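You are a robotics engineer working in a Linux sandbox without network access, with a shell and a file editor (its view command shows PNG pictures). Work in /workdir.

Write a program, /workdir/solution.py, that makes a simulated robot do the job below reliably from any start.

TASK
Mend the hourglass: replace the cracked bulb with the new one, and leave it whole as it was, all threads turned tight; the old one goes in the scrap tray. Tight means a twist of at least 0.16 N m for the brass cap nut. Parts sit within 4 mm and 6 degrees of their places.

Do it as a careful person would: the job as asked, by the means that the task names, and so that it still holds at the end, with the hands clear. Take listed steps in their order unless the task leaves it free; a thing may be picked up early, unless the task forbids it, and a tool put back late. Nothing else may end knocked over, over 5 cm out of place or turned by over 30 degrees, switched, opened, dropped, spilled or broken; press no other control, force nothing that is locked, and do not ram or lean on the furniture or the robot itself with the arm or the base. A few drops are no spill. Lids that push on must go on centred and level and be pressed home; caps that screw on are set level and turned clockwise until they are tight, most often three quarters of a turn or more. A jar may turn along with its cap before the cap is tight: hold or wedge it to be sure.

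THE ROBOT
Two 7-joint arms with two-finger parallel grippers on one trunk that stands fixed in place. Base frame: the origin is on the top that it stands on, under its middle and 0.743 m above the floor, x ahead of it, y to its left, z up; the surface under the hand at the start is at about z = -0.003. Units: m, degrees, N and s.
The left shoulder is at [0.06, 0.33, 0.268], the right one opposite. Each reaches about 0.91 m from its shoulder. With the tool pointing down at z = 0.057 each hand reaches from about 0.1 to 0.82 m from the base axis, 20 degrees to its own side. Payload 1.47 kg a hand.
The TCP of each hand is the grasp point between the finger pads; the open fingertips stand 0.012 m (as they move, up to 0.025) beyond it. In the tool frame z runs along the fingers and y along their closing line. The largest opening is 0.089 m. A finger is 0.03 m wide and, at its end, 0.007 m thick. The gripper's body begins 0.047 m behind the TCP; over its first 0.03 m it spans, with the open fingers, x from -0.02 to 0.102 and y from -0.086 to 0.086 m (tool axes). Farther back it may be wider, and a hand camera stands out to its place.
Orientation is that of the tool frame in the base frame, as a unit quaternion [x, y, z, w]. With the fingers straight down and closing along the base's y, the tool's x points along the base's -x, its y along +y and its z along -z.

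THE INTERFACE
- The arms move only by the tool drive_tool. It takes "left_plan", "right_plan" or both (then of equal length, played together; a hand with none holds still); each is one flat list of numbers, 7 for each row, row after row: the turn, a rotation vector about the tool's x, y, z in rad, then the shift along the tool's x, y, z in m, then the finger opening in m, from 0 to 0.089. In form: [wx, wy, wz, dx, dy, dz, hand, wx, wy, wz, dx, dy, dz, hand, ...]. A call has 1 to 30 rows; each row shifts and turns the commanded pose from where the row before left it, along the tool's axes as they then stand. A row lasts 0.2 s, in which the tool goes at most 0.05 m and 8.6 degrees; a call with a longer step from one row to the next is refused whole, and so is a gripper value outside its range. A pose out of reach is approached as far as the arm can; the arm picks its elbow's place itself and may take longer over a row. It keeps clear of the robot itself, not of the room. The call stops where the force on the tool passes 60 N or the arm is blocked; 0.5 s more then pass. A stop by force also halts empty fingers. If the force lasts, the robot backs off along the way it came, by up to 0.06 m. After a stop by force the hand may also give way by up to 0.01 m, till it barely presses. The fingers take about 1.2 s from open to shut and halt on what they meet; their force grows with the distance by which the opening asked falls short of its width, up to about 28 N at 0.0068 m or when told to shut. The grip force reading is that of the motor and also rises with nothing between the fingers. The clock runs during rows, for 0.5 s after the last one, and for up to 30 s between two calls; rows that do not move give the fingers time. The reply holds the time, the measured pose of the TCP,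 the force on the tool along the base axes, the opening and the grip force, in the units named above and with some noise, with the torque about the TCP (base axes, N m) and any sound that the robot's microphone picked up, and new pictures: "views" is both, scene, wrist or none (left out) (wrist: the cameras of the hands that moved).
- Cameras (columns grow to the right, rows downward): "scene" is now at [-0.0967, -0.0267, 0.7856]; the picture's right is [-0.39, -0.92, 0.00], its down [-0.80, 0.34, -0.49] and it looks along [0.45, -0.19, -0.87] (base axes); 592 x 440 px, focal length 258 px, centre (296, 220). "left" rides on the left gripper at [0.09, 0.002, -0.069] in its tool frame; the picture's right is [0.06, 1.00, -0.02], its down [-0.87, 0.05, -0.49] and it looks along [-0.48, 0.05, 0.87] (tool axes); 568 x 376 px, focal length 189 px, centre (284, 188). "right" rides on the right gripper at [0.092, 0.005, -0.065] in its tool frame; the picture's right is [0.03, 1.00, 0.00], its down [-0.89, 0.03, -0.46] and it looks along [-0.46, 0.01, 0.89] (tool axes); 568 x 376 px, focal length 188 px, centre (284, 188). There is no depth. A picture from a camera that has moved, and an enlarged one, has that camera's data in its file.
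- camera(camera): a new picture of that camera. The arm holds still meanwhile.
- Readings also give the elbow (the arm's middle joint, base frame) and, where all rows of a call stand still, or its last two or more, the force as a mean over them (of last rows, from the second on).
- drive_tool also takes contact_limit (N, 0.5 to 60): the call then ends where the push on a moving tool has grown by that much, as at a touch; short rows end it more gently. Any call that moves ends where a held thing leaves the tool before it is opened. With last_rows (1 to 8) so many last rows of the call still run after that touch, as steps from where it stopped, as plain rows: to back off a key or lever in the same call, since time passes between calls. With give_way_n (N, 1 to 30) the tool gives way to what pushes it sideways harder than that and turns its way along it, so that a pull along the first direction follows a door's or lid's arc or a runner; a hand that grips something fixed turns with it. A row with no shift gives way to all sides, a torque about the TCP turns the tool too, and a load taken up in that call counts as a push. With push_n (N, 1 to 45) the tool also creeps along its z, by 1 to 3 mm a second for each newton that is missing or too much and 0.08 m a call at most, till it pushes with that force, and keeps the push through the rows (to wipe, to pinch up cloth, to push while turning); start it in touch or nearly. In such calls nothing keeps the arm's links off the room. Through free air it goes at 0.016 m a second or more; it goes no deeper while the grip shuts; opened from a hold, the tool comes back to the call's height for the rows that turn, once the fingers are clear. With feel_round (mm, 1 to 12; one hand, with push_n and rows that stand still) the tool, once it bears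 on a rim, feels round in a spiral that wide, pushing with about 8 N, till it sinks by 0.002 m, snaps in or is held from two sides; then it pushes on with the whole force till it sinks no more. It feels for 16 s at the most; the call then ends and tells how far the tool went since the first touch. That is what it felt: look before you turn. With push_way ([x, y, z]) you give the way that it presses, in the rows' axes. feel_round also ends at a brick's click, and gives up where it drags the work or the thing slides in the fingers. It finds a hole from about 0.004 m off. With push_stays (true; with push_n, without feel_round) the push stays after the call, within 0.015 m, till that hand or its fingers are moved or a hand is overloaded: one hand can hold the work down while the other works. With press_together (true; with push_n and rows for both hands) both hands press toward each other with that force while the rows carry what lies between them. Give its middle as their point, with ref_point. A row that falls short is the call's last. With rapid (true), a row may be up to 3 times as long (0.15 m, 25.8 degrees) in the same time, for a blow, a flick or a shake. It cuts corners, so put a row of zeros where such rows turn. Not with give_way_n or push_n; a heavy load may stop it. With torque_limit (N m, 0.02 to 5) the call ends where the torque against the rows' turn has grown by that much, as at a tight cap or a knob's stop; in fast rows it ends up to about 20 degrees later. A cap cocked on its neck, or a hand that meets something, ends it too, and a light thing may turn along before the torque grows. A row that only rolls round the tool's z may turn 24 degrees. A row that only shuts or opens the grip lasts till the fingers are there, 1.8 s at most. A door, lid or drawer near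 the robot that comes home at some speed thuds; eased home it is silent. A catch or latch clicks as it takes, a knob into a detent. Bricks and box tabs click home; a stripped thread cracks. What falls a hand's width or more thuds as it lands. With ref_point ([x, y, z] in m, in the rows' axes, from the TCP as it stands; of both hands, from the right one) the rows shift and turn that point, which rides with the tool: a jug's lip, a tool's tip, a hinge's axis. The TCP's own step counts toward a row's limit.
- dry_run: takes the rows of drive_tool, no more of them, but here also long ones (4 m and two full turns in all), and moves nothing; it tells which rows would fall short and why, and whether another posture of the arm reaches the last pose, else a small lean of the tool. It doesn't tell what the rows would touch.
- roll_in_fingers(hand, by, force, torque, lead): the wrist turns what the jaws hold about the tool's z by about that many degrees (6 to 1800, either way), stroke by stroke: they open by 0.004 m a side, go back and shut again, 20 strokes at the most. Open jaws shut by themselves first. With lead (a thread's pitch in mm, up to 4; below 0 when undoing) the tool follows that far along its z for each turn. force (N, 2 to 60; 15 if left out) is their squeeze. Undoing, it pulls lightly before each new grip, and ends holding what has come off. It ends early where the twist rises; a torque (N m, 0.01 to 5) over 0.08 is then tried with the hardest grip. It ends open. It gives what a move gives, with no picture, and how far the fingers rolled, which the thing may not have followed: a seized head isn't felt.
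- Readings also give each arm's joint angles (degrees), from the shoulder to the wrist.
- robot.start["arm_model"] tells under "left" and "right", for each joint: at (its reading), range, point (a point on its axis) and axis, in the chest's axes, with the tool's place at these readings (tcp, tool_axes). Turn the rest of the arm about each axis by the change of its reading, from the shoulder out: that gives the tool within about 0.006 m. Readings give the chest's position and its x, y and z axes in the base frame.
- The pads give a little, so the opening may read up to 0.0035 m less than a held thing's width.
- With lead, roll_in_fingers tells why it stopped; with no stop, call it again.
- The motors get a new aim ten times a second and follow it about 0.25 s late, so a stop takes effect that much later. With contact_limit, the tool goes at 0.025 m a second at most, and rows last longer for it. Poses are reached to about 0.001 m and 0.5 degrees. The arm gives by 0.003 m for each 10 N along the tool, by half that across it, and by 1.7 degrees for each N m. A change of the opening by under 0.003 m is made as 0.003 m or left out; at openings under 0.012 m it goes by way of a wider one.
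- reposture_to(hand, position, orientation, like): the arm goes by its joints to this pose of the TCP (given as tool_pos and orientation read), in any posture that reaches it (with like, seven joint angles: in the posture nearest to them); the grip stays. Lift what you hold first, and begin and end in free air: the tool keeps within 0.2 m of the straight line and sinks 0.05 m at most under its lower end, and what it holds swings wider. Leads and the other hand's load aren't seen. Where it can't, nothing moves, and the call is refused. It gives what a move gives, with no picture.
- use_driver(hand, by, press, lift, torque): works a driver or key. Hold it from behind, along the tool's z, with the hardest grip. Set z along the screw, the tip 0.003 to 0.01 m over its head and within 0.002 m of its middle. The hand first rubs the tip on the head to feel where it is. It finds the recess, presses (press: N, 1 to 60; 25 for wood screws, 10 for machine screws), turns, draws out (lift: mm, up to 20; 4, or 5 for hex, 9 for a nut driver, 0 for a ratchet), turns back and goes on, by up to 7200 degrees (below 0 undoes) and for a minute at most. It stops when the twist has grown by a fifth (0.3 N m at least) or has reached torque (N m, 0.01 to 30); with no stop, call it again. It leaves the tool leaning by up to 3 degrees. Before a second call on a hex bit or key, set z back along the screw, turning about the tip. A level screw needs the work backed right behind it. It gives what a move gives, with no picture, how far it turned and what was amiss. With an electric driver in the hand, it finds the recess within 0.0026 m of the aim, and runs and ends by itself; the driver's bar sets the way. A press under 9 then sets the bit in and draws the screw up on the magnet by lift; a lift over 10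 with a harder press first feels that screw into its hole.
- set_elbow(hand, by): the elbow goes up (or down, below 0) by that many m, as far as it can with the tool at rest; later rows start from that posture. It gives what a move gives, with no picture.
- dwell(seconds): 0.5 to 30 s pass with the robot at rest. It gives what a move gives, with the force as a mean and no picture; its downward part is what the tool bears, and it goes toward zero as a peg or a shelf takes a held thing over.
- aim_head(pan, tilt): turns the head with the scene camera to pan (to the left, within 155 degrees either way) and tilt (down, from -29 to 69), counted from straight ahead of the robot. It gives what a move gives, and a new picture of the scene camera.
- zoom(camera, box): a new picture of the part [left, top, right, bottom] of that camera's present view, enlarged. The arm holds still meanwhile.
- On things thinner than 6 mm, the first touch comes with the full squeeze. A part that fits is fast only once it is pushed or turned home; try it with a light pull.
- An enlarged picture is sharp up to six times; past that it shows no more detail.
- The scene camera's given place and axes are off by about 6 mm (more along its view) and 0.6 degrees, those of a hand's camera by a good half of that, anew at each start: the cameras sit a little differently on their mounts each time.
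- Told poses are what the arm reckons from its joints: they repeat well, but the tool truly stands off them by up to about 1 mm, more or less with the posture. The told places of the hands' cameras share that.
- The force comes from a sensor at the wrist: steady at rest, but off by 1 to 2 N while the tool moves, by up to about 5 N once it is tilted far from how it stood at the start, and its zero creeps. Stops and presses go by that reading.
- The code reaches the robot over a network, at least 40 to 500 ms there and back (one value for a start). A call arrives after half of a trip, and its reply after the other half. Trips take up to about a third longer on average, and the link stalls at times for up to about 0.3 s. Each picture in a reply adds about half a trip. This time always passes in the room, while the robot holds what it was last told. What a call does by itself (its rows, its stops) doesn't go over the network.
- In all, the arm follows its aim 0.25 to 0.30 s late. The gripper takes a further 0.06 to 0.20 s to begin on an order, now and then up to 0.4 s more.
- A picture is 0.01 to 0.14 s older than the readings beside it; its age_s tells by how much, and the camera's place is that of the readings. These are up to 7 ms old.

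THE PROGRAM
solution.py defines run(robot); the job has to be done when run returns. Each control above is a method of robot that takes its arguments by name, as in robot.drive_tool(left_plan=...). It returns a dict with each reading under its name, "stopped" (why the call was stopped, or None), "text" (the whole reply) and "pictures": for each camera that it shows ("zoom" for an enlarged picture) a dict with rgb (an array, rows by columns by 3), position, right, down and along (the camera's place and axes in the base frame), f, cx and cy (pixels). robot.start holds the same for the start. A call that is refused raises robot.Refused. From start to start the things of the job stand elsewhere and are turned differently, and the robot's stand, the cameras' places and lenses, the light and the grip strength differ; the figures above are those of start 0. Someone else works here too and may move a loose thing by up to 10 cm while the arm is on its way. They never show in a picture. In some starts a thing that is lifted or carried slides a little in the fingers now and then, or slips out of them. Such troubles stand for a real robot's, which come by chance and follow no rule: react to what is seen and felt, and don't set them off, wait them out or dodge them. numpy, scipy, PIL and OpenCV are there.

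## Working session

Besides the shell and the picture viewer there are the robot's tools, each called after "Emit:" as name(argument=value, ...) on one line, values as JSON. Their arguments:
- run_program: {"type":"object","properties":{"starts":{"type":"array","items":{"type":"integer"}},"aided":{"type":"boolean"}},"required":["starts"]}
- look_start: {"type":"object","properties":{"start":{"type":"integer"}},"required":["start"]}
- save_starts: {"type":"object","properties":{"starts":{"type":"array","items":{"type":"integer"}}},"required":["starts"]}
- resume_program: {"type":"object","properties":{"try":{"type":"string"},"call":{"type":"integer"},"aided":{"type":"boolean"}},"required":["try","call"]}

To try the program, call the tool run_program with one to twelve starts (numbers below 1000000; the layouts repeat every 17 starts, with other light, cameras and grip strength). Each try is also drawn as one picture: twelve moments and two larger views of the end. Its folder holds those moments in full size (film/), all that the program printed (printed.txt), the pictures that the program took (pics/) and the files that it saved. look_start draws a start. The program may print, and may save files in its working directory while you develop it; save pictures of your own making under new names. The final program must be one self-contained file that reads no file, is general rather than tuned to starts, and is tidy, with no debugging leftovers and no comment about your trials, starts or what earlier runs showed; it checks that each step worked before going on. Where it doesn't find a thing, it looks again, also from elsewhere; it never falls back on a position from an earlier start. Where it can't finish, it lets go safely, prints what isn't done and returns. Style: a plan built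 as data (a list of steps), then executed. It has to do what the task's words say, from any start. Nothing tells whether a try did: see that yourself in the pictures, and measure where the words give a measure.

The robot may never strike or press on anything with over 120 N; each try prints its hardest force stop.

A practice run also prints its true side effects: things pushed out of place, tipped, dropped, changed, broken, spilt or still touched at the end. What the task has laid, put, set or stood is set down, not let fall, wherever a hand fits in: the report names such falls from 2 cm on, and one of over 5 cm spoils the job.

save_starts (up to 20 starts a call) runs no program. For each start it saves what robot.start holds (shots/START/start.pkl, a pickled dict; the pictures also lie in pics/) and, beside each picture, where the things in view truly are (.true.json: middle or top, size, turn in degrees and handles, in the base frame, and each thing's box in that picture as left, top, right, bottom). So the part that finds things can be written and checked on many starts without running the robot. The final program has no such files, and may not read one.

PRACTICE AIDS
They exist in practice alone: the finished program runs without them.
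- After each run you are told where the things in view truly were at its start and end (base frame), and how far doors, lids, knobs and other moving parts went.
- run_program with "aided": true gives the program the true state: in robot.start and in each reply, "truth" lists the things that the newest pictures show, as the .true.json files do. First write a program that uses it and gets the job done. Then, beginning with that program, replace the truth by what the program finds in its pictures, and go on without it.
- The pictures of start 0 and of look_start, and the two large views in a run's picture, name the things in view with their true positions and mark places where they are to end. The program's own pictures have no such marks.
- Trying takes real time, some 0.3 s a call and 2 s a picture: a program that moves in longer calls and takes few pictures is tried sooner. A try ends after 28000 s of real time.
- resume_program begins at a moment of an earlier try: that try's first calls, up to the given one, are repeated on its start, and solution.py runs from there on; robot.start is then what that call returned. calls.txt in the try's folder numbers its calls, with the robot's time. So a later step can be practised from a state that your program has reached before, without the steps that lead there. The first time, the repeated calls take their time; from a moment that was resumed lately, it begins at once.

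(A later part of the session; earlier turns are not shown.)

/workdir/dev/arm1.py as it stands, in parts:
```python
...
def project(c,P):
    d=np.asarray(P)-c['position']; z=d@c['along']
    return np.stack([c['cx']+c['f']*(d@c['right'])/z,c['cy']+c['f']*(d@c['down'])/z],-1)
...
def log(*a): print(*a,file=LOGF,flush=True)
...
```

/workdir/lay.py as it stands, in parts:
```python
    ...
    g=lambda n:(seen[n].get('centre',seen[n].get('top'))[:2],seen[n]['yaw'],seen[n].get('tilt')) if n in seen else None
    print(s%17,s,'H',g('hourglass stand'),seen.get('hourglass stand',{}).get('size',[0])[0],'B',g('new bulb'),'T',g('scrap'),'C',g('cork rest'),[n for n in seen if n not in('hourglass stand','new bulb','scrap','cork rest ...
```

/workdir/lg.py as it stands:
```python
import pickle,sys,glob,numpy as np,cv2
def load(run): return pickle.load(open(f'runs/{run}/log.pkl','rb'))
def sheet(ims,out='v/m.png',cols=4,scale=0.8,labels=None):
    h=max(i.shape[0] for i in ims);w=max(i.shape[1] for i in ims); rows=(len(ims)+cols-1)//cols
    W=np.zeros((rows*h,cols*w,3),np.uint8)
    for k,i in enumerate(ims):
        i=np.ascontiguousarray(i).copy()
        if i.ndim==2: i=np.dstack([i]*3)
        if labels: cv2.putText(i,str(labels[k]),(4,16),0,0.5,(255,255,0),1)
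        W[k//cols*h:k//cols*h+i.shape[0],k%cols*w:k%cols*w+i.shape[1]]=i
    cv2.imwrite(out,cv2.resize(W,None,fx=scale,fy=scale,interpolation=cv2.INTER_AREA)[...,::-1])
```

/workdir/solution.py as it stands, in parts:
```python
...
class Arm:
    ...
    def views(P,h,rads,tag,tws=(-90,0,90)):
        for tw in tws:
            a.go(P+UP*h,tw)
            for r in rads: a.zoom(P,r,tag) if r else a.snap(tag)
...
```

View /workdir/v/m.png

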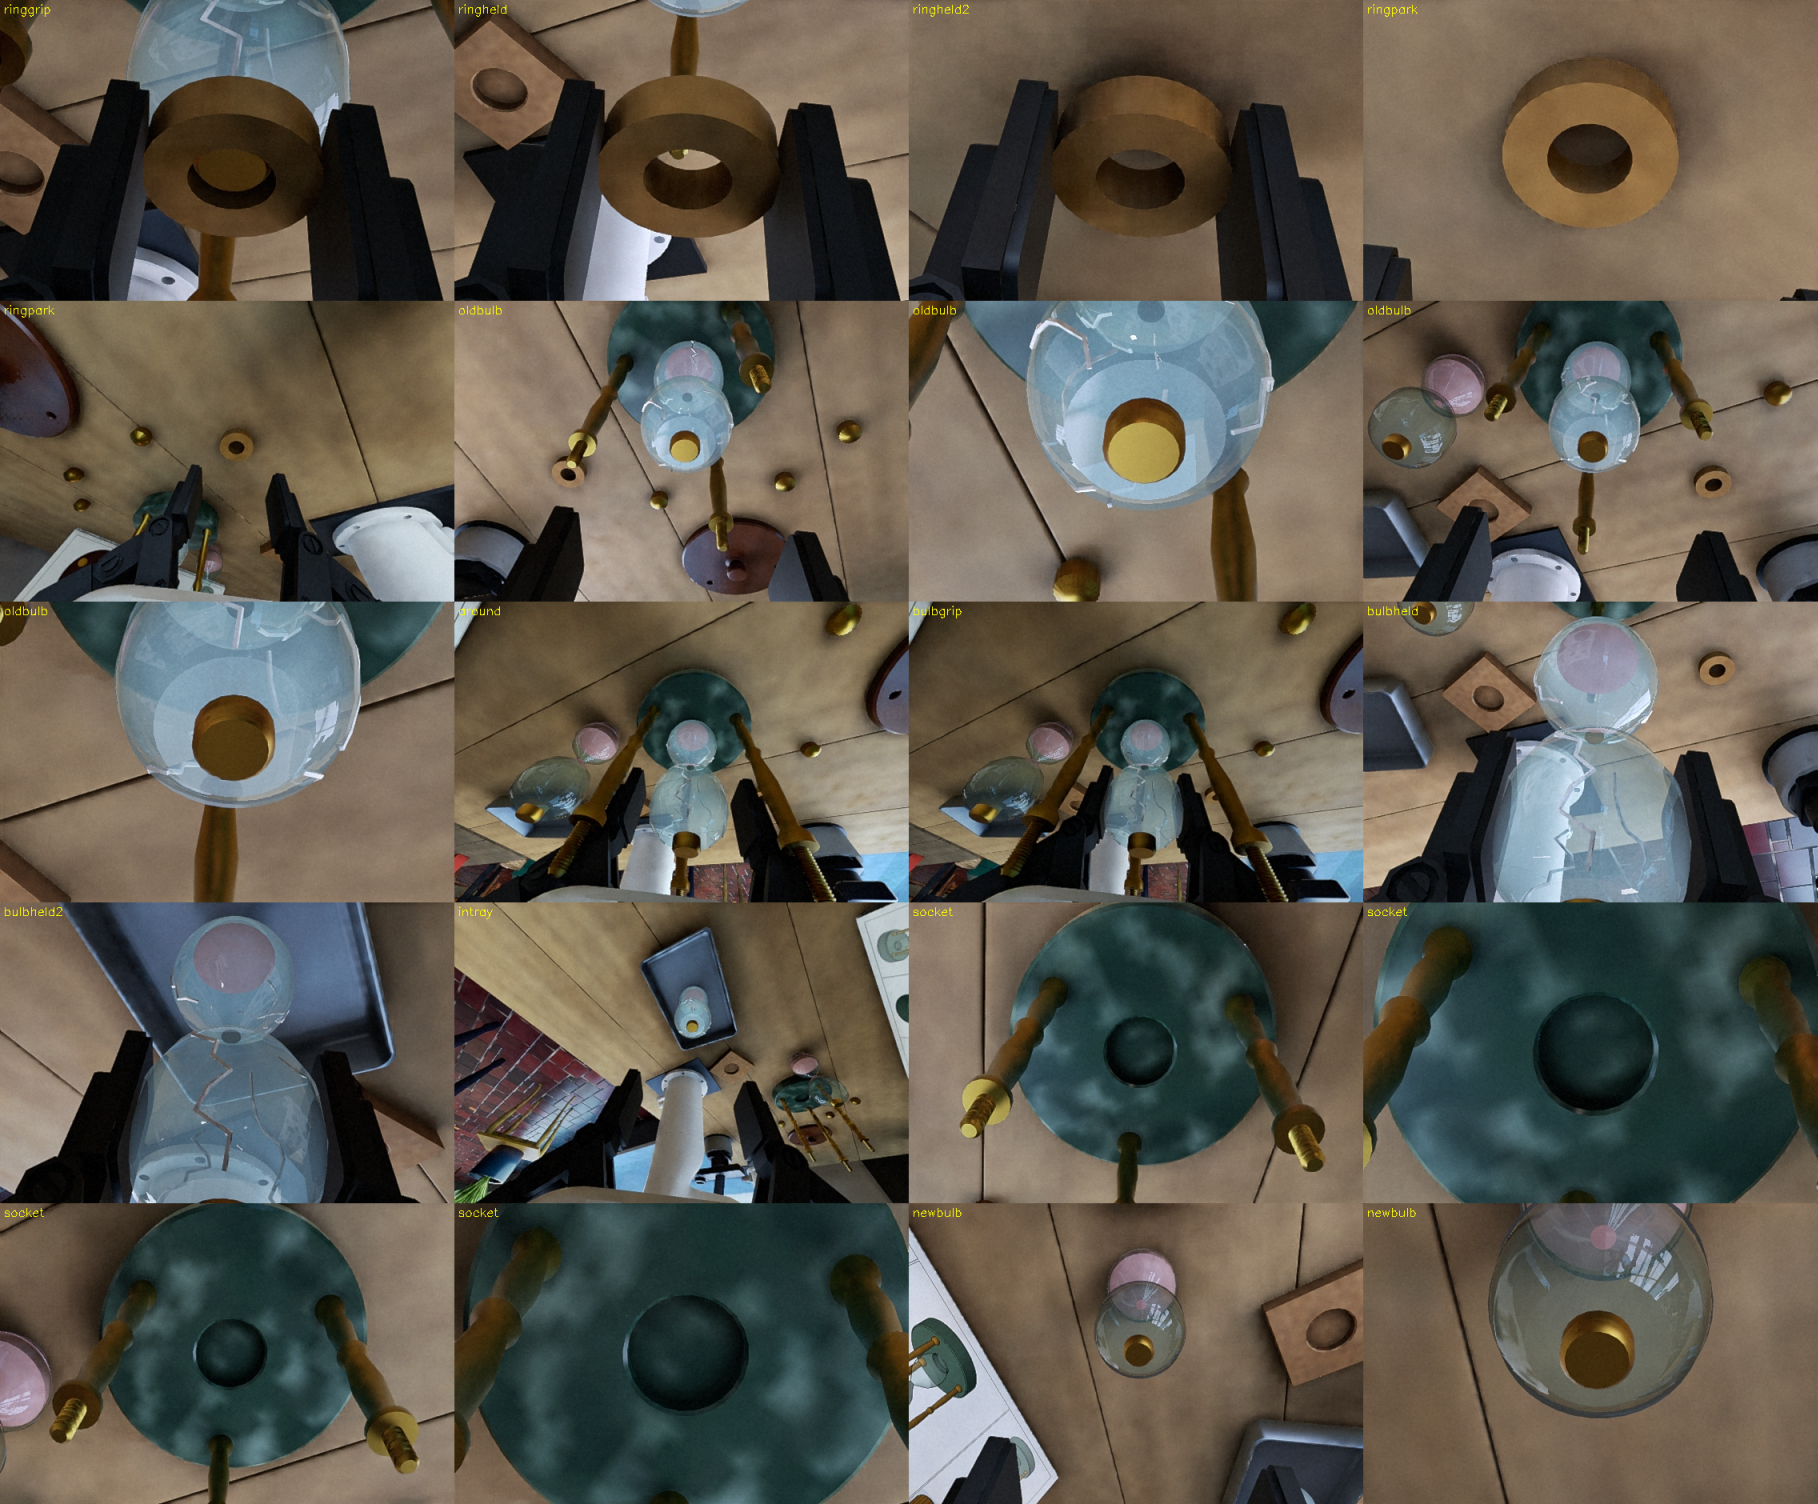

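View /workdir/v/m2.png

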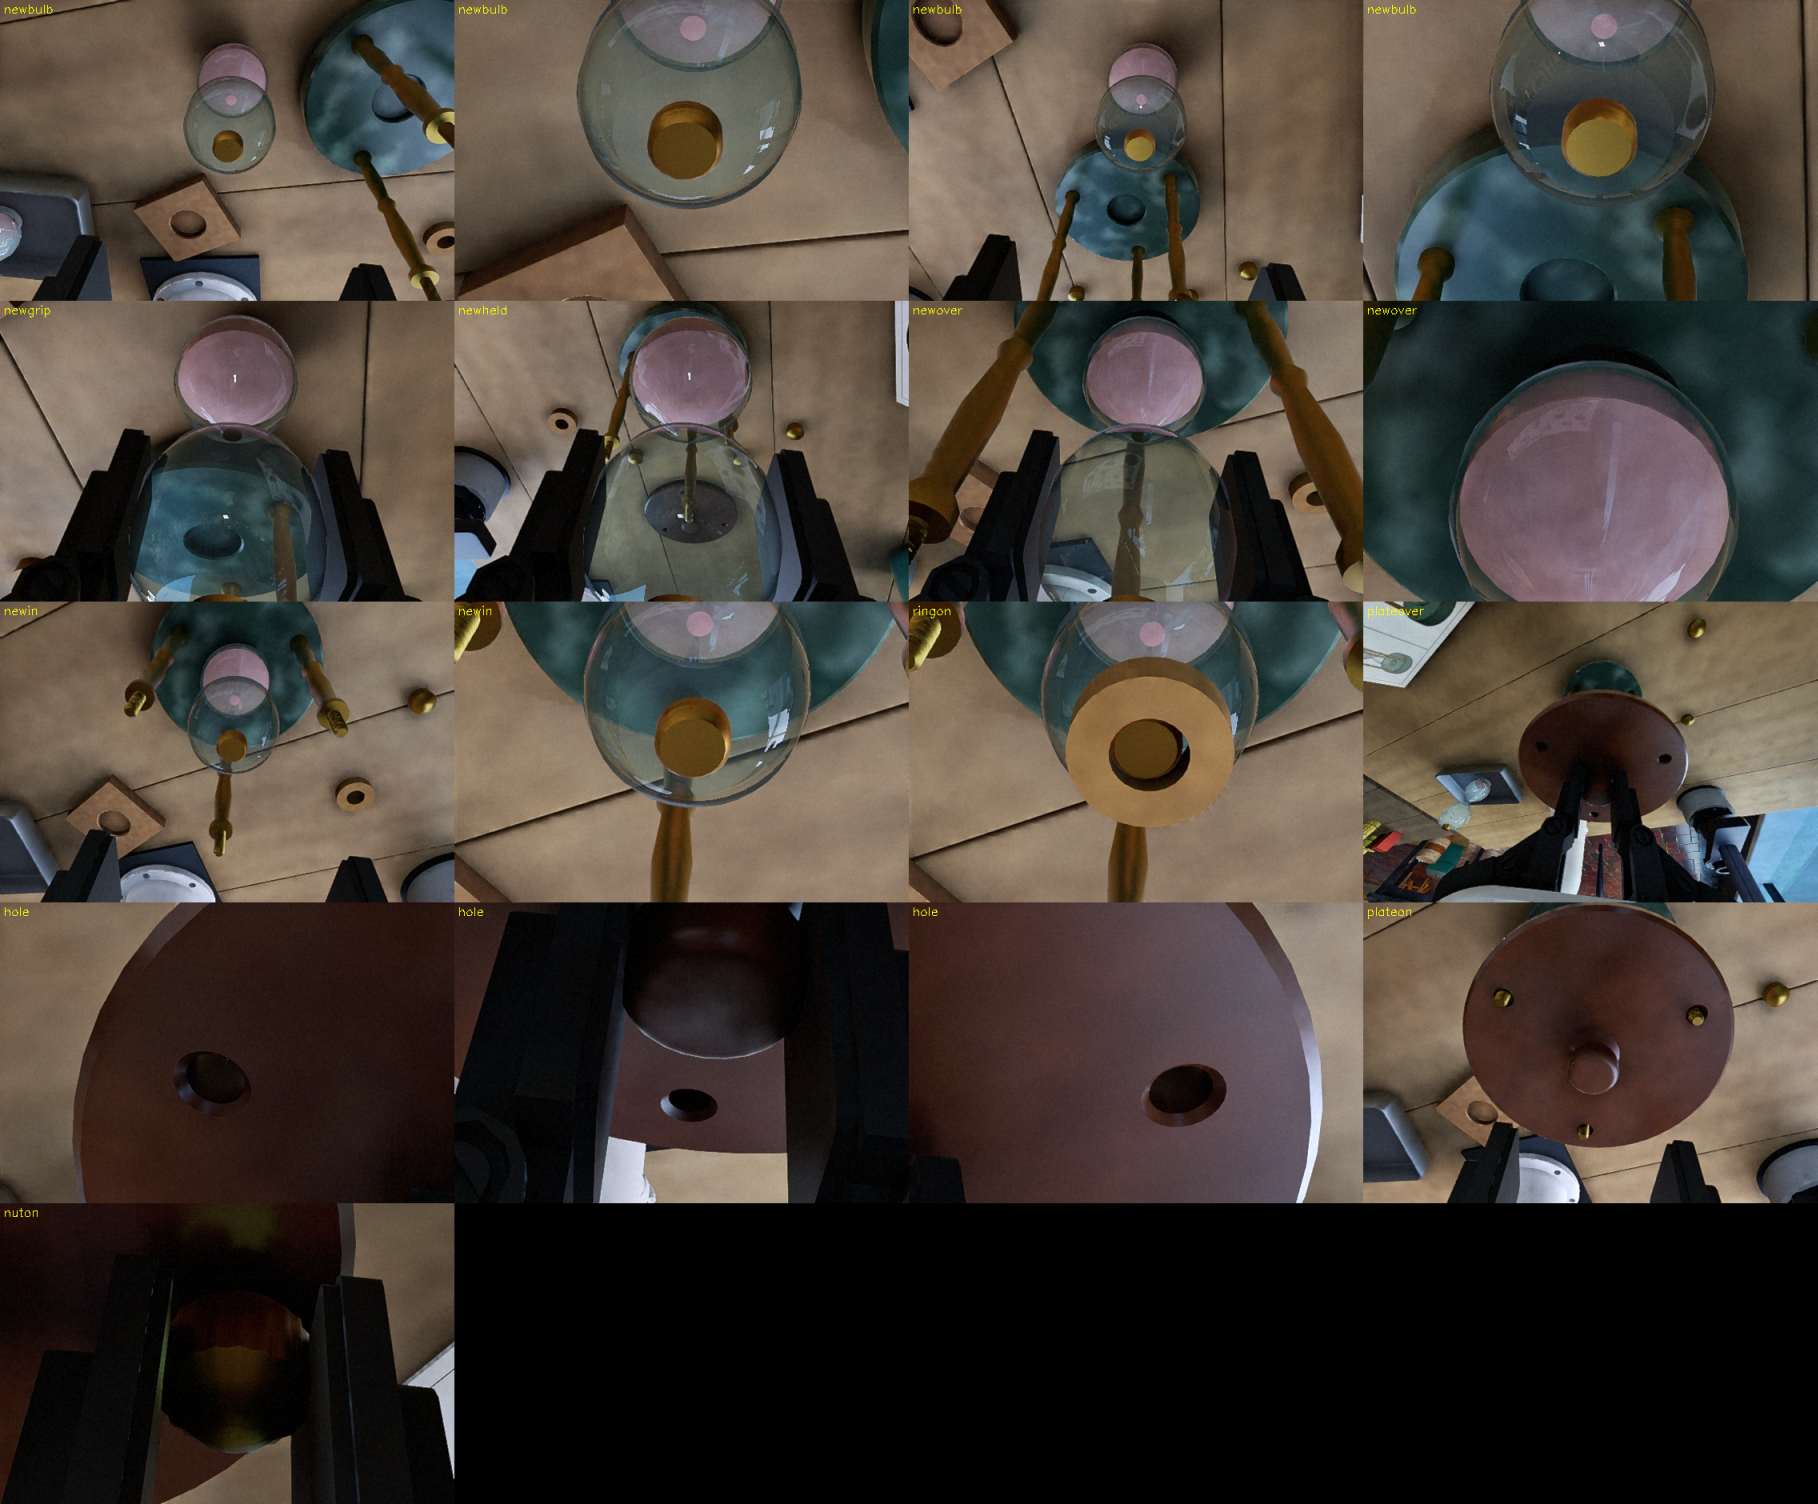

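```bash
cd /workdir
cat > dev/p1_geometry.py <<'E'
"""Mend the hourglass: take it apart, swap the cracked bulb for the new one and rebuild it.

One arm does the work and finds each part with its hand camera by fitting the part's outline;
the other arm holds the stand down while the nuts are tightened. Lengths are in metres and angles
in degrees. The plan is the list PLAN at the end of the file.
"""
from dataclasses import dataclass

import cv2
import numpy as np
from scipy.spatial.transform import Rotation

MM = 0.001
UP = np.array([0.0, 0.0, 1.0])


class Trouble(Exception):
    """A step did not work out."""


# ---------------------------------------------------------------- geometry

def wrap(angle, period=360.0):
    return (angle + period / 2) % period - period / 2


def heading(vector):
    return float(np.degrees(np.arctan2(vector[1], vector[0])))


def toward(angle):
    """Level unit vector(s) with the given heading(s)."""
    a = np.radians(angle)
    return np.stack([np.cos(a), np.sin(a), np.zeros_like(a)], -1)


def apart(a, b):
    """Distance as seen from above."""
    return np.linalg.norm(np.asarray(a)[..., :2] - np.asarray(b)[..., :2], axis=-1)


def at_height(point, z):
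    return np.array([point[0], point[1], z])


def turned(rotvec):
    return Rotation.from_rotvec(np.radians(rotvec)).as_matrix()


def turn_of(matrix):
    return np.degrees(Rotation.from_matrix(matrix).as_rotvec())


def downward(yaw):
    """Tool axes with the fingers down and the camera's side toward the heading yaw."""
    return turned(yaw * UP) @ np.diag([1.0, -1.0, -1.0])


def grid(low, high, step, z):
    xs, ys = (np.arange(low[i], high[i] + step / 2, step) for i in (0, 1))
    return np.stack(np.meshgrid(xs, ys, [z], indexing='ij'), -1).reshape(-1, 3)


@dataclass
class Pose:
    """Where a thing is: the middle of its foot, its axes and its size against the nominal one."""
    origin: np.ndarray
    axes: np.ndarray
    scale: float = 1.0

    @property
    def yaw(self):
        return heading(self.axes[:, 0])

    @property
    def tilt(self):
        return float(np.degrees(np.arccos(np.clip(self.axes[2, 2], -1, 1))))

    def point(self, local):
        return self.origin + self.scale * np.asarray(local) @ self.axes.T

    def shifted(self, local):
        return Pose(self.point(local), self.axes, self.scale)


E
cat > dev/p3_vision.py <<'E'
# ---------------------------------------------------------------- vision

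class View:
    """A picture with its camera. A hand camera's view also knows its tool and mounting error."""

    def __init__(self, picture, tool=None, opening=0.0, mount_error=np.zeros(6)):
        self.rgb = np.asarray(picture['rgb'])
        self.tone = np.log(self.rgb.astype(np.float32) + 25)
        self.focal = picture['f']
        self.centre = np.array([picture['cx'], picture['cy']]) - 0.5
        self.told_origin = np.array(picture['position'], float)
        told = np.column_stack([picture['right'], picture['down'], picture['along']])
        self.told_axes = turned(turn_of(told))
        self.tool = tool
        self.correct(mount_error)
        self.clear = np.zeros(self.rgb.shape[:2], np.uint8)
        self.clear[2:-2, 2:-2] = 1
        if tool is not None:
            for block in finger_blocks(opening):
                self.hide(tool.point(block))
        self.tensors = {}

    def correct(self, error):
        """Apply a mounting error: a shift along the tool's axes, a turn about the camera's."""
        self.error = np.array(error)
        self.origin = self.told_origin + (self.tool.axes @ self.error[:3] if self.tool else 0)
        self.axes = self.told_axes @ turned(self.error[3:])

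    def hide(self, corners):
        """Leave out what lies behind the convex body with these corners."""
        pixels = np.clip(self.project(corners), -20000, 20000).astype(np.int32)
        cv2.fillConvexPoly(self.clear, cv2.convexHull(pixels), 0)

    def project(self, points):
        local = (points - self.origin) @ self.axes
        return self.centre + self.focal * local[..., :2] / np.maximum(local[..., 2:], 1e-4)

    def pixel_size(self, point):
        return max((point - self.origin) @ self.axes[:, 2], 0.02) / self.focal

    def read(self, image, pixels):
        """Values of an image at the pixels, and which of the pixels are in clear view."""
        rows = np.clip(pixels[..., 1] + 0.5, 0, image.shape[0] - 1).astype(np.intp)
        columns = np.clip(pixels[..., 0] + 0.5, 0, image.shape[1] - 1).astype(np.intp)
        return image[rows, columns], self.clear[rows, columns] > 0

    def tensor(self, blur):
        """Products (xx, xy, yy) of the colour gradient, in units of the picture's grain."""
        blur = float(np.clip(round(blur * 2) / 2, 1.0, 5.0))
        if blur not in self.tensors:
            smooth = cv2.GaussianBlur(self.tone, (0, 0), blur)
            gx, gy = (cv2.Scharr(smooth, -1, 1 - i, i) * (blur / 32) for i in (0, 1))
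            products = np.dstack([(gx * gx).sum(2), (gx * gy).sum(2), (gy * gy).sum(2)])
            grain = np.percentile(products[..., 0] + products[..., 2], 35)
            self.tensors[blur] = products / (6 * grain + 0.02 ** 2)
        return self.tensors[blur]


def edge_power(tensor, normals):
    """Squared gradient across an edge with these normals, and how like that edge it is (0 to 1)."""
    nx, ny = normals[..., 0], normals[..., 1]
    across = np.maximum(tensor[..., 0] * nx * nx + 2 * tensor[..., 1] * nx * ny
                        + tensor[..., 2] * ny * ny, 0)
    along = np.maximum(tensor[..., 0] + tensor[..., 2] - across, 0)
    return across, across / (across + 10 * along + 1)


def trace(view, outline, pose, shifts=0.0):
    """Pixels and picture normals of an outline's bits, and which of them make an edge there."""
    points = pose.point(outline[:, POINT]) + shifts
    sight = view.origin - points
    first, second = (np.einsum('...ij,ij->...i', sight, outline[:, face] @ pose.axes.T) > 0
                     for face in (FACE_A, FACE_B))
    pixels = view.project(points)
    along = view.project(points + 1e-4 * outline[:, TANGENT] @ pose.axes.T) - pixels
    along /= np.linalg.norm(along, axis=-1, keepdims=True) + 1e-12
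    shown = (first != second) | (first & (outline[:, CREASE] > 0))
    return pixels, along[..., ::-1] * [1, -1], shown


def edge_scores(views, outline, pose, origins, step):
    """For each origin, the share of the outline that the views show as edges."""
    found, seen, wanted = np.zeros((3, len(origins)))
    for view in views:
        tensor = view.tensor(0.5 * step / view.pixel_size(origins.mean(0) + outline[:, 2].mean() * UP))
        for part in np.array_split(np.arange(len(origins)), len(origins) * len(outline) // 200000 + 1):
            pixels, normals, shown = trace(view, outline, pose, (origins[part] - pose.origin)[:, None])
            values, clear = view.read(tensor, pixels)
            found[part] += (edge_power(values, normals)[1] * (shown & clear)).sum(1)
            seen[part] += (shown & clear).sum(1)
            wanted[part] += shown.sum(1)
    return found / np.maximum(seen, 0.5 * wanted + 1e-9)


def search(views, outline, pose, reach, step, turns=(0.0,)):
    """Best pose of an outline within reach of the given one, at the same height, and its score."""
    origins = grid(pose.origin[:2] - reach, pose.origin[:2] + reach, step, pose.origin[2])
    best, best_score = pose, -1.0
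    for turn in turns:
        trial = Pose(pose.origin, turned(turn * UP) @ pose.axes, pose.scale)
        scores = edge_scores(views, outline, trial, origins, step)
        if scores.max() > best_score:
            best, best_score = Pose(origins[scores.argmax()], trial.axes, pose.scale), scores.max()
    return best, best_score


def nearest_edges(view, outline, pose, spread):
    """The shown bits of an outline, each with the picture's edge near it, its normal and a weight."""
    pixels, normals, shown = trace(view, outline, pose)
    shown &= view.read(view.clear, pixels)[1]
    pixels, normals = pixels[shown], normals[shown]
    if not shown.any():
        return outline[shown, POINT], pixels, normals, np.zeros(0)
    offsets = np.arange(-np.ceil(2.5 * spread) - 1, np.ceil(2.5 * spread) + 1.5)
    lines = (pixels[:, None] + offsets[:, None] * normals[:, None]).astype(np.float32)
    tensor = cv2.remap(view.tensor(max(1.0, spread / 4)), lines[..., 0], lines[..., 1], cv2.INTER_LINEAR)
    across, likeness = edge_power(tensor, normals[:, None])
    before, here, after = np.sqrt([across[:, :-2], across[:, 1:-1], across[:, 2:]])
    likeness = likeness[:, 1:-1] * ((here > before) & (here >= after))
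    merit = likeness * here ** 0.3 * np.exp(-0.5 * (offsets[1:-1] / spread) ** 2)
    pick = np.arange(len(pixels)), merit.argmax(1)
    bend = np.minimum(before[pick] - 2 * here[pick] + after[pick], -1e-6)
    offset = offsets[1:-1][pick[1]] + np.clip(0.5 * (before[pick] - after[pick]) / bend, -0.5, 0.5)
    return outline[shown, POINT], pixels + offset[:, None] * normals, normals, likeness[pick]


def fit(views, outline, pose, xy=3 * MM, z=0.0, tilt=0.0, yaw=0.0, scale=0.0, mount=(0.0,) * 6,
        spread=1.2 * MM):
    """Pull an outline onto the edges in the views. Each keyword says how uncertain that is.

    Gives the pose and the share of the outline that lies on edges. With a mount uncertainty the
    views' common mounting error is fitted too.
    """
    freedom = np.array([xy, xy, z, tilt, tilt, yaw, scale, *mount])
    free = np.flatnonzero(freedom)
    first_error = views[0].error

    def posed(steps):
        change = np.zeros(len(freedom))
        change[free] = steps * freedom[free]
        if any(mount):
            for view in views:
                view.correct(first_error + change[7:])
        return Pose(pose.origin + change[:3], turned(change[3:6]) @ pose.axes, pose.scale + change[6])

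    def misses(steps):
        trial = posed(steps)
        return np.concatenate([((view.project(trial.point(bits)) - edges) * normals).sum(1) / width
                               for view, width, (bits, edges, normals, _) in zip(views, widths, matches)])

    sizes = np.array([view.pixel_size(pose.point(outline[:, POINT].mean(0))) for view in views])
    steps = np.zeros(len(free))
    for tolerance in np.geomspace(spread, 0.35 * MM, 8):
        widths = np.maximum(tolerance / sizes, 1.0)
        matches = [nearest_edges(view, outline, posed(steps), w) for view, w in zip(views, widths)]
        quality = np.concatenate([match[3] for match in matches])
        miss = misses(steps)
        slopes = np.column_stack([(misses(steps + 0.01 * e) - miss) / 0.01 for e in np.eye(len(free))])
        for _ in range(4):
            weights = quality / (1 + miss ** 2) ** 2
            move = -np.linalg.solve(slopes.T * weights @ slopes + np.eye(len(free)),
                                    slopes.T @ (weights * miss) + steps)
            steps, miss = steps + move, miss + slopes @ move
    result = posed(steps)
    wanted = sum(trace(view, outline, result)[2].sum() for view in views)
    return result, float((quality * (np.abs(miss) < 1.5)).sum() / max(len(miss), 0.5 * wanted, 1))


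E
cat > dev/shp.py <<'E'
POINT, TANGENT, FACE_A, FACE_B, CREASE = slice(0, 3), slice(3, 6), slice(6, 9), slice(9, 12), 12
def lathe(profile, count, creases=(), sides=(), centre=(0.0, 0.0, 0.0)):
    profile = np.array(profile, float) * MM
    angles = np.arange(count) * 360 / count
    out, around = toward(angles), toward(angles + 90)
    slants = np.diff(profile, axis=0)
    slants /= np.linalg.norm(slants, axis=1, keepdims=True)
    def facing(i, shift=0.0):
        return slants[i, 1] * toward(angles + shift) - slants[i, 0] * UP
    bits = [np.column_stack([centre + r * out + z * UP, around, facing(i - 1), facing(i), np.full(count, i in creases)])
            for i, (r, z) in enumerate(profile[1:-1], 1)]
    for side in sides:
        i, share = int(side), side % 1
        r, z = profile[i] + share * (profile[i + 1] - profile[i])
        bits.append(np.column_stack([centre + r * out + z * UP, slants[i, 0] * out + slants[i, 1] * UP, facing(i, -180 / count), facing(i, 180 / count), np.zeros(count)]))
    return np.vstack(bits)
def fingertip(opening):
    return float(np.interp(opening, [0, 0.03, 0.04, 0.055, 0.07, 0.089], [0.0245, 0.0247, 0.024, 0.022, 0.0187, 0.0123]))
def finger_blocks(opening):
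    tip, inner = fingertip(opening), opening / 2
    spans = [((-0.017, 0.017), (inner - 0.001, inner + 0.009), (tip - 0.04, tip + 0.001)),
             ((-0.012, 0.012), (inner + 0.002, inner + 0.017), (tip - 0.05, tip - 0.008)),
             ((-0.017, 0.017), (inner + 0.000, inner + 0.032), (tip - 0.085, tip - 0.042))]
    return [np.array([(x, side * y, z) for x in xs for y in ys for z in zs]) for xs, ys, zs in spans for side in (-1, 1)]
E
cat > vis.py <<'E'
exec(open('dev/p1_geometry.py').read()); 
import os
exec(open('dev/p2_shapes.py' if os.path.exists('dev/p2_shapes.py') else 'dev/shp.py').read()); exec(open('dev/p3_vision.py').read())
from lg import *
def V(c,err=np.zeros(6)):
    if c['rgb'].shape[0]==440: return View(c)
    return View(c,Pose(c['p'],c['R']),c['w'],c.get('err',err) if not np.any(err) else err)
def draw(v,outline,pose,im=None,up=1,gain=1.0):
    if im is None:
        im=(255*(v.rgb/255.)**(1/gain)).astype(np.uint8); im[v.clear==0]=im[v.clear==0]//2+np.array([0,0,50],np.uint8)
        im=cv2.resize(im,None,fx=up,fy=up)
    px,n,sh=trace(v,outline,pose)
    for p in px[sh]:
        if np.abs(p).max()<2000: cv2.circle(im,tuple(np.round(((p+.5)*up-.5)*16).astype(int).tolist()),14,(0,255,255),-1,cv2.LINE_AA,4)
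    return im
def truth(c,n): return [t for t in c['truth'] or [] if t['name']==n]
def tpose(t,d,dy=90):
    return Pose(np.array([*t['centre'][:2],t['foot_top_z'][0]]),turned((t['yaw']+dy)*UP),t['size'][0]/d)
def ringres(views,outline,pose,acc,key):
    # per-ring least squares for (dr,dz)
    for v in views:
        w=max(1,0.5*MM/v.pixel_size(pose.origin))
        for name,o,cen in key:
            b,e,n,q=nearest_edges(v,o,pose,w)
            if not len(b): continue
            f=lambda b:((v.project(pose.point(b))-e)*n).sum(1)/w
            rad=b-cen; rad[:,2]=0; r=np.linalg.norm(rad,axis=1); rad/=r[:,None]
            m=f(b); J=np.column_stack([f(b+MM*.1*rad)-m,f(b+MM*.1*UP)-m])*10; W=q/(1+m*m)**2
            for i in range(len(b)): acc.setdefault((name,round(r[i]*1e3,1),round((b[i,2]-cen[2])*1e3,1)),[]).append((*J[i],m[i],W[i],q[i]*(abs(m[i])<1.5)))
def report(acc):
    for k,a in sorted(acc.items(),key=lambda x:(x[0][0],x[0][2])):
        a=np.array(a); J,m,W=a[:,:2],a[:,2],a[:,3]
        print(k[0],k[1],k[2],len(a),'d',(-np.linalg.solve(J.T*W@J+np.eye(2),J.T@(W*m))).round(2),'q %.2f'%a[:,4].mean())
E
cat > t1.py <<'E'
from vis import *
posts=0.052*toward(np.array([0,120,240.]))
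rim=lathe([(0,0),(68,1),(68,10.5),(66.5,12),(0,12)],72,creases=(2,3))
knob=lathe([(8,18),(12,22),(12,29),(9.5,32),(0,32)],24)
nutp=[(0,0),(9.8,0),(9.8,10),(6,14.5),(3,16),(0,16.5)]
nuts=[lathe(nutp,30,creases=(2,),centre=p+.012*UP) for p in posts]
top=np.vstack([rim,knob,*nuts]); acc={}; ims=[]; import time
for s in (0,1,8,9,10,14):
    L=load(f'008_start{s}'); cs=[c for c in L if c['tag']=='top']; vs=[V(c) for c in cs]
    t=[t for c in L[:8] for t in truth(c,'walnut top plate')][0]; p0=tpose(t,0.136); t0=time.time()
    ps=[]
    for v in vs:
        p,sc=search([v],top,p0,0.01,0.001); p,sc=fit([v],top,p,z=3*MM,yaw=2); ps.append(p)
    A=np.vstack([np.hstack([np.eye(3),-v.tool.axes[:,:2]]) for v in vs]); x=np.linalg.lstsq(A,np.concatenate([p.origin for p in ps]),rcond=None)[0]
    for v in vs: v.correct([*x[3:],0,0,0,0])
    p,sc=fit(vs,top,Pose(x[:3],ps[0].axes,p0.scale),z=5*MM,yaw=2,scale=.03,tilt=.1,mount=(3*MM,3*MM,0,.4,.4,.4))
    print(s,'%.2f'%sc,((p.origin-p0.origin)*1e3).round(1),'%.1f %.3f %.3f'%(p.yaw-p0.yaw,p.scale,p0.scale),(vs[0].error*[1e3,1e3,1e3,1,1,1]).round(2),'%.1fs'%(time.time()-t0),[((fit([v],top,p,z=MM,yaw=1)[0].origin-p.origin)*1e3).round(2).tolist() for v in vs])
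    ringres(vs,top,p,acc,[('rim',rim,0*UP),('knob',knob,0*UP)]+[('nut',n,q+.012*UP) for n,q in zip(nuts,posts)])
    ims.append(draw(vs[1],top,p,up=1.5,gain=1.3))
report(acc); sheet(ims[:4],cols=2,scale=1)
E
python3 t1.py
```

```text
0 0.59 [0.2 0.4 3.2] -0.0 1.020 1.022 [-0.71 -1.03  0.   -0.78 -0.   -0.03] 0.4s [[-0.16, 0.15, -0.22], [0.02, 0.2, -0.04], [0.18, 0.01, -0.22], [-0.08, -0.37, -0.07]]
1 0.64 [-0.7  0.3  2.7] -0.7 0.922 0.926 [ 1.74  2.17  0.   -0.54  0.05  0.03] 0.3s [[0.1, -0.06, -0.48], [0.02, -0.04, 0.04], [-0.05, -0.01, 0.17], [0.11, 0.08, 0.09]]
8 0.60 [ 0.2 -0.   3.3] 0.2 0.967 0.971 [-1.14 -0.47  0.   -0.74 -0.17 -0.1 ] 0.3s [[0.02, -0.09, -0.12], [0.02, -0.0, 0.02], [-0.05, -0.02, 0.22], [0.04, 0.03, -0.2]]
9 0.56 [-92.4 118.9   0.5] 0.3 0.949 0.949 [ 87.36 125.57   0.    -0.36  -0.19  -0.14] 0.3s [[-0.01, -0.03, -0.01], [-0.02, 0.01, 0.03], [0.02, 0.0, -0.0], [-0.01, 0.01, 0.01]]
10 0.59 [ 0.2  0.7 -5. ] 0.6 1.055 1.066 [ 6.12 -1.59  0.   -0.19  0.18  0.12] 0.3s [[-0.02, 0.16, -0.42], [0.16, -0.11, 0.3], [-0.05, 0.14, -0.12], [0.11, -0.08, 0.12]]
14 0.58 [0.4 0.2 3.5] -0.1 0.955 0.949 [-0.28 -1.46  0.   -0.53  0.01  0.1 ] 0.3s [[0.12, 0.27, -0.37], [0.33, -0.1, 0.11], [-0.15, -0.12, 0.14], [0.0, 0.06, 0.01]]
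knob 12.0 22.0 264 d [ 0.08 -0.01] q 0.47
knob 12.0 29.0 312 d [ 0.17 -0.24] q 0.70
nut 9.8 0.0 997 d [0.06 0.44] q 0.39
nut 9.8 10.0 2001 d [0.06 0.32] q 0.57
nut 6.0 14.5 159 d [0.07 0.1 ] q 0.59
rim 68.0 1.0 302 d [-0.08 -1.07] q 0.75
rim 68.0 10.5 1489 d [ 0.08 -0.45] q 0.79
rim 66.5 12.0 1728 d [-0.17  0.19] q 0.70
```

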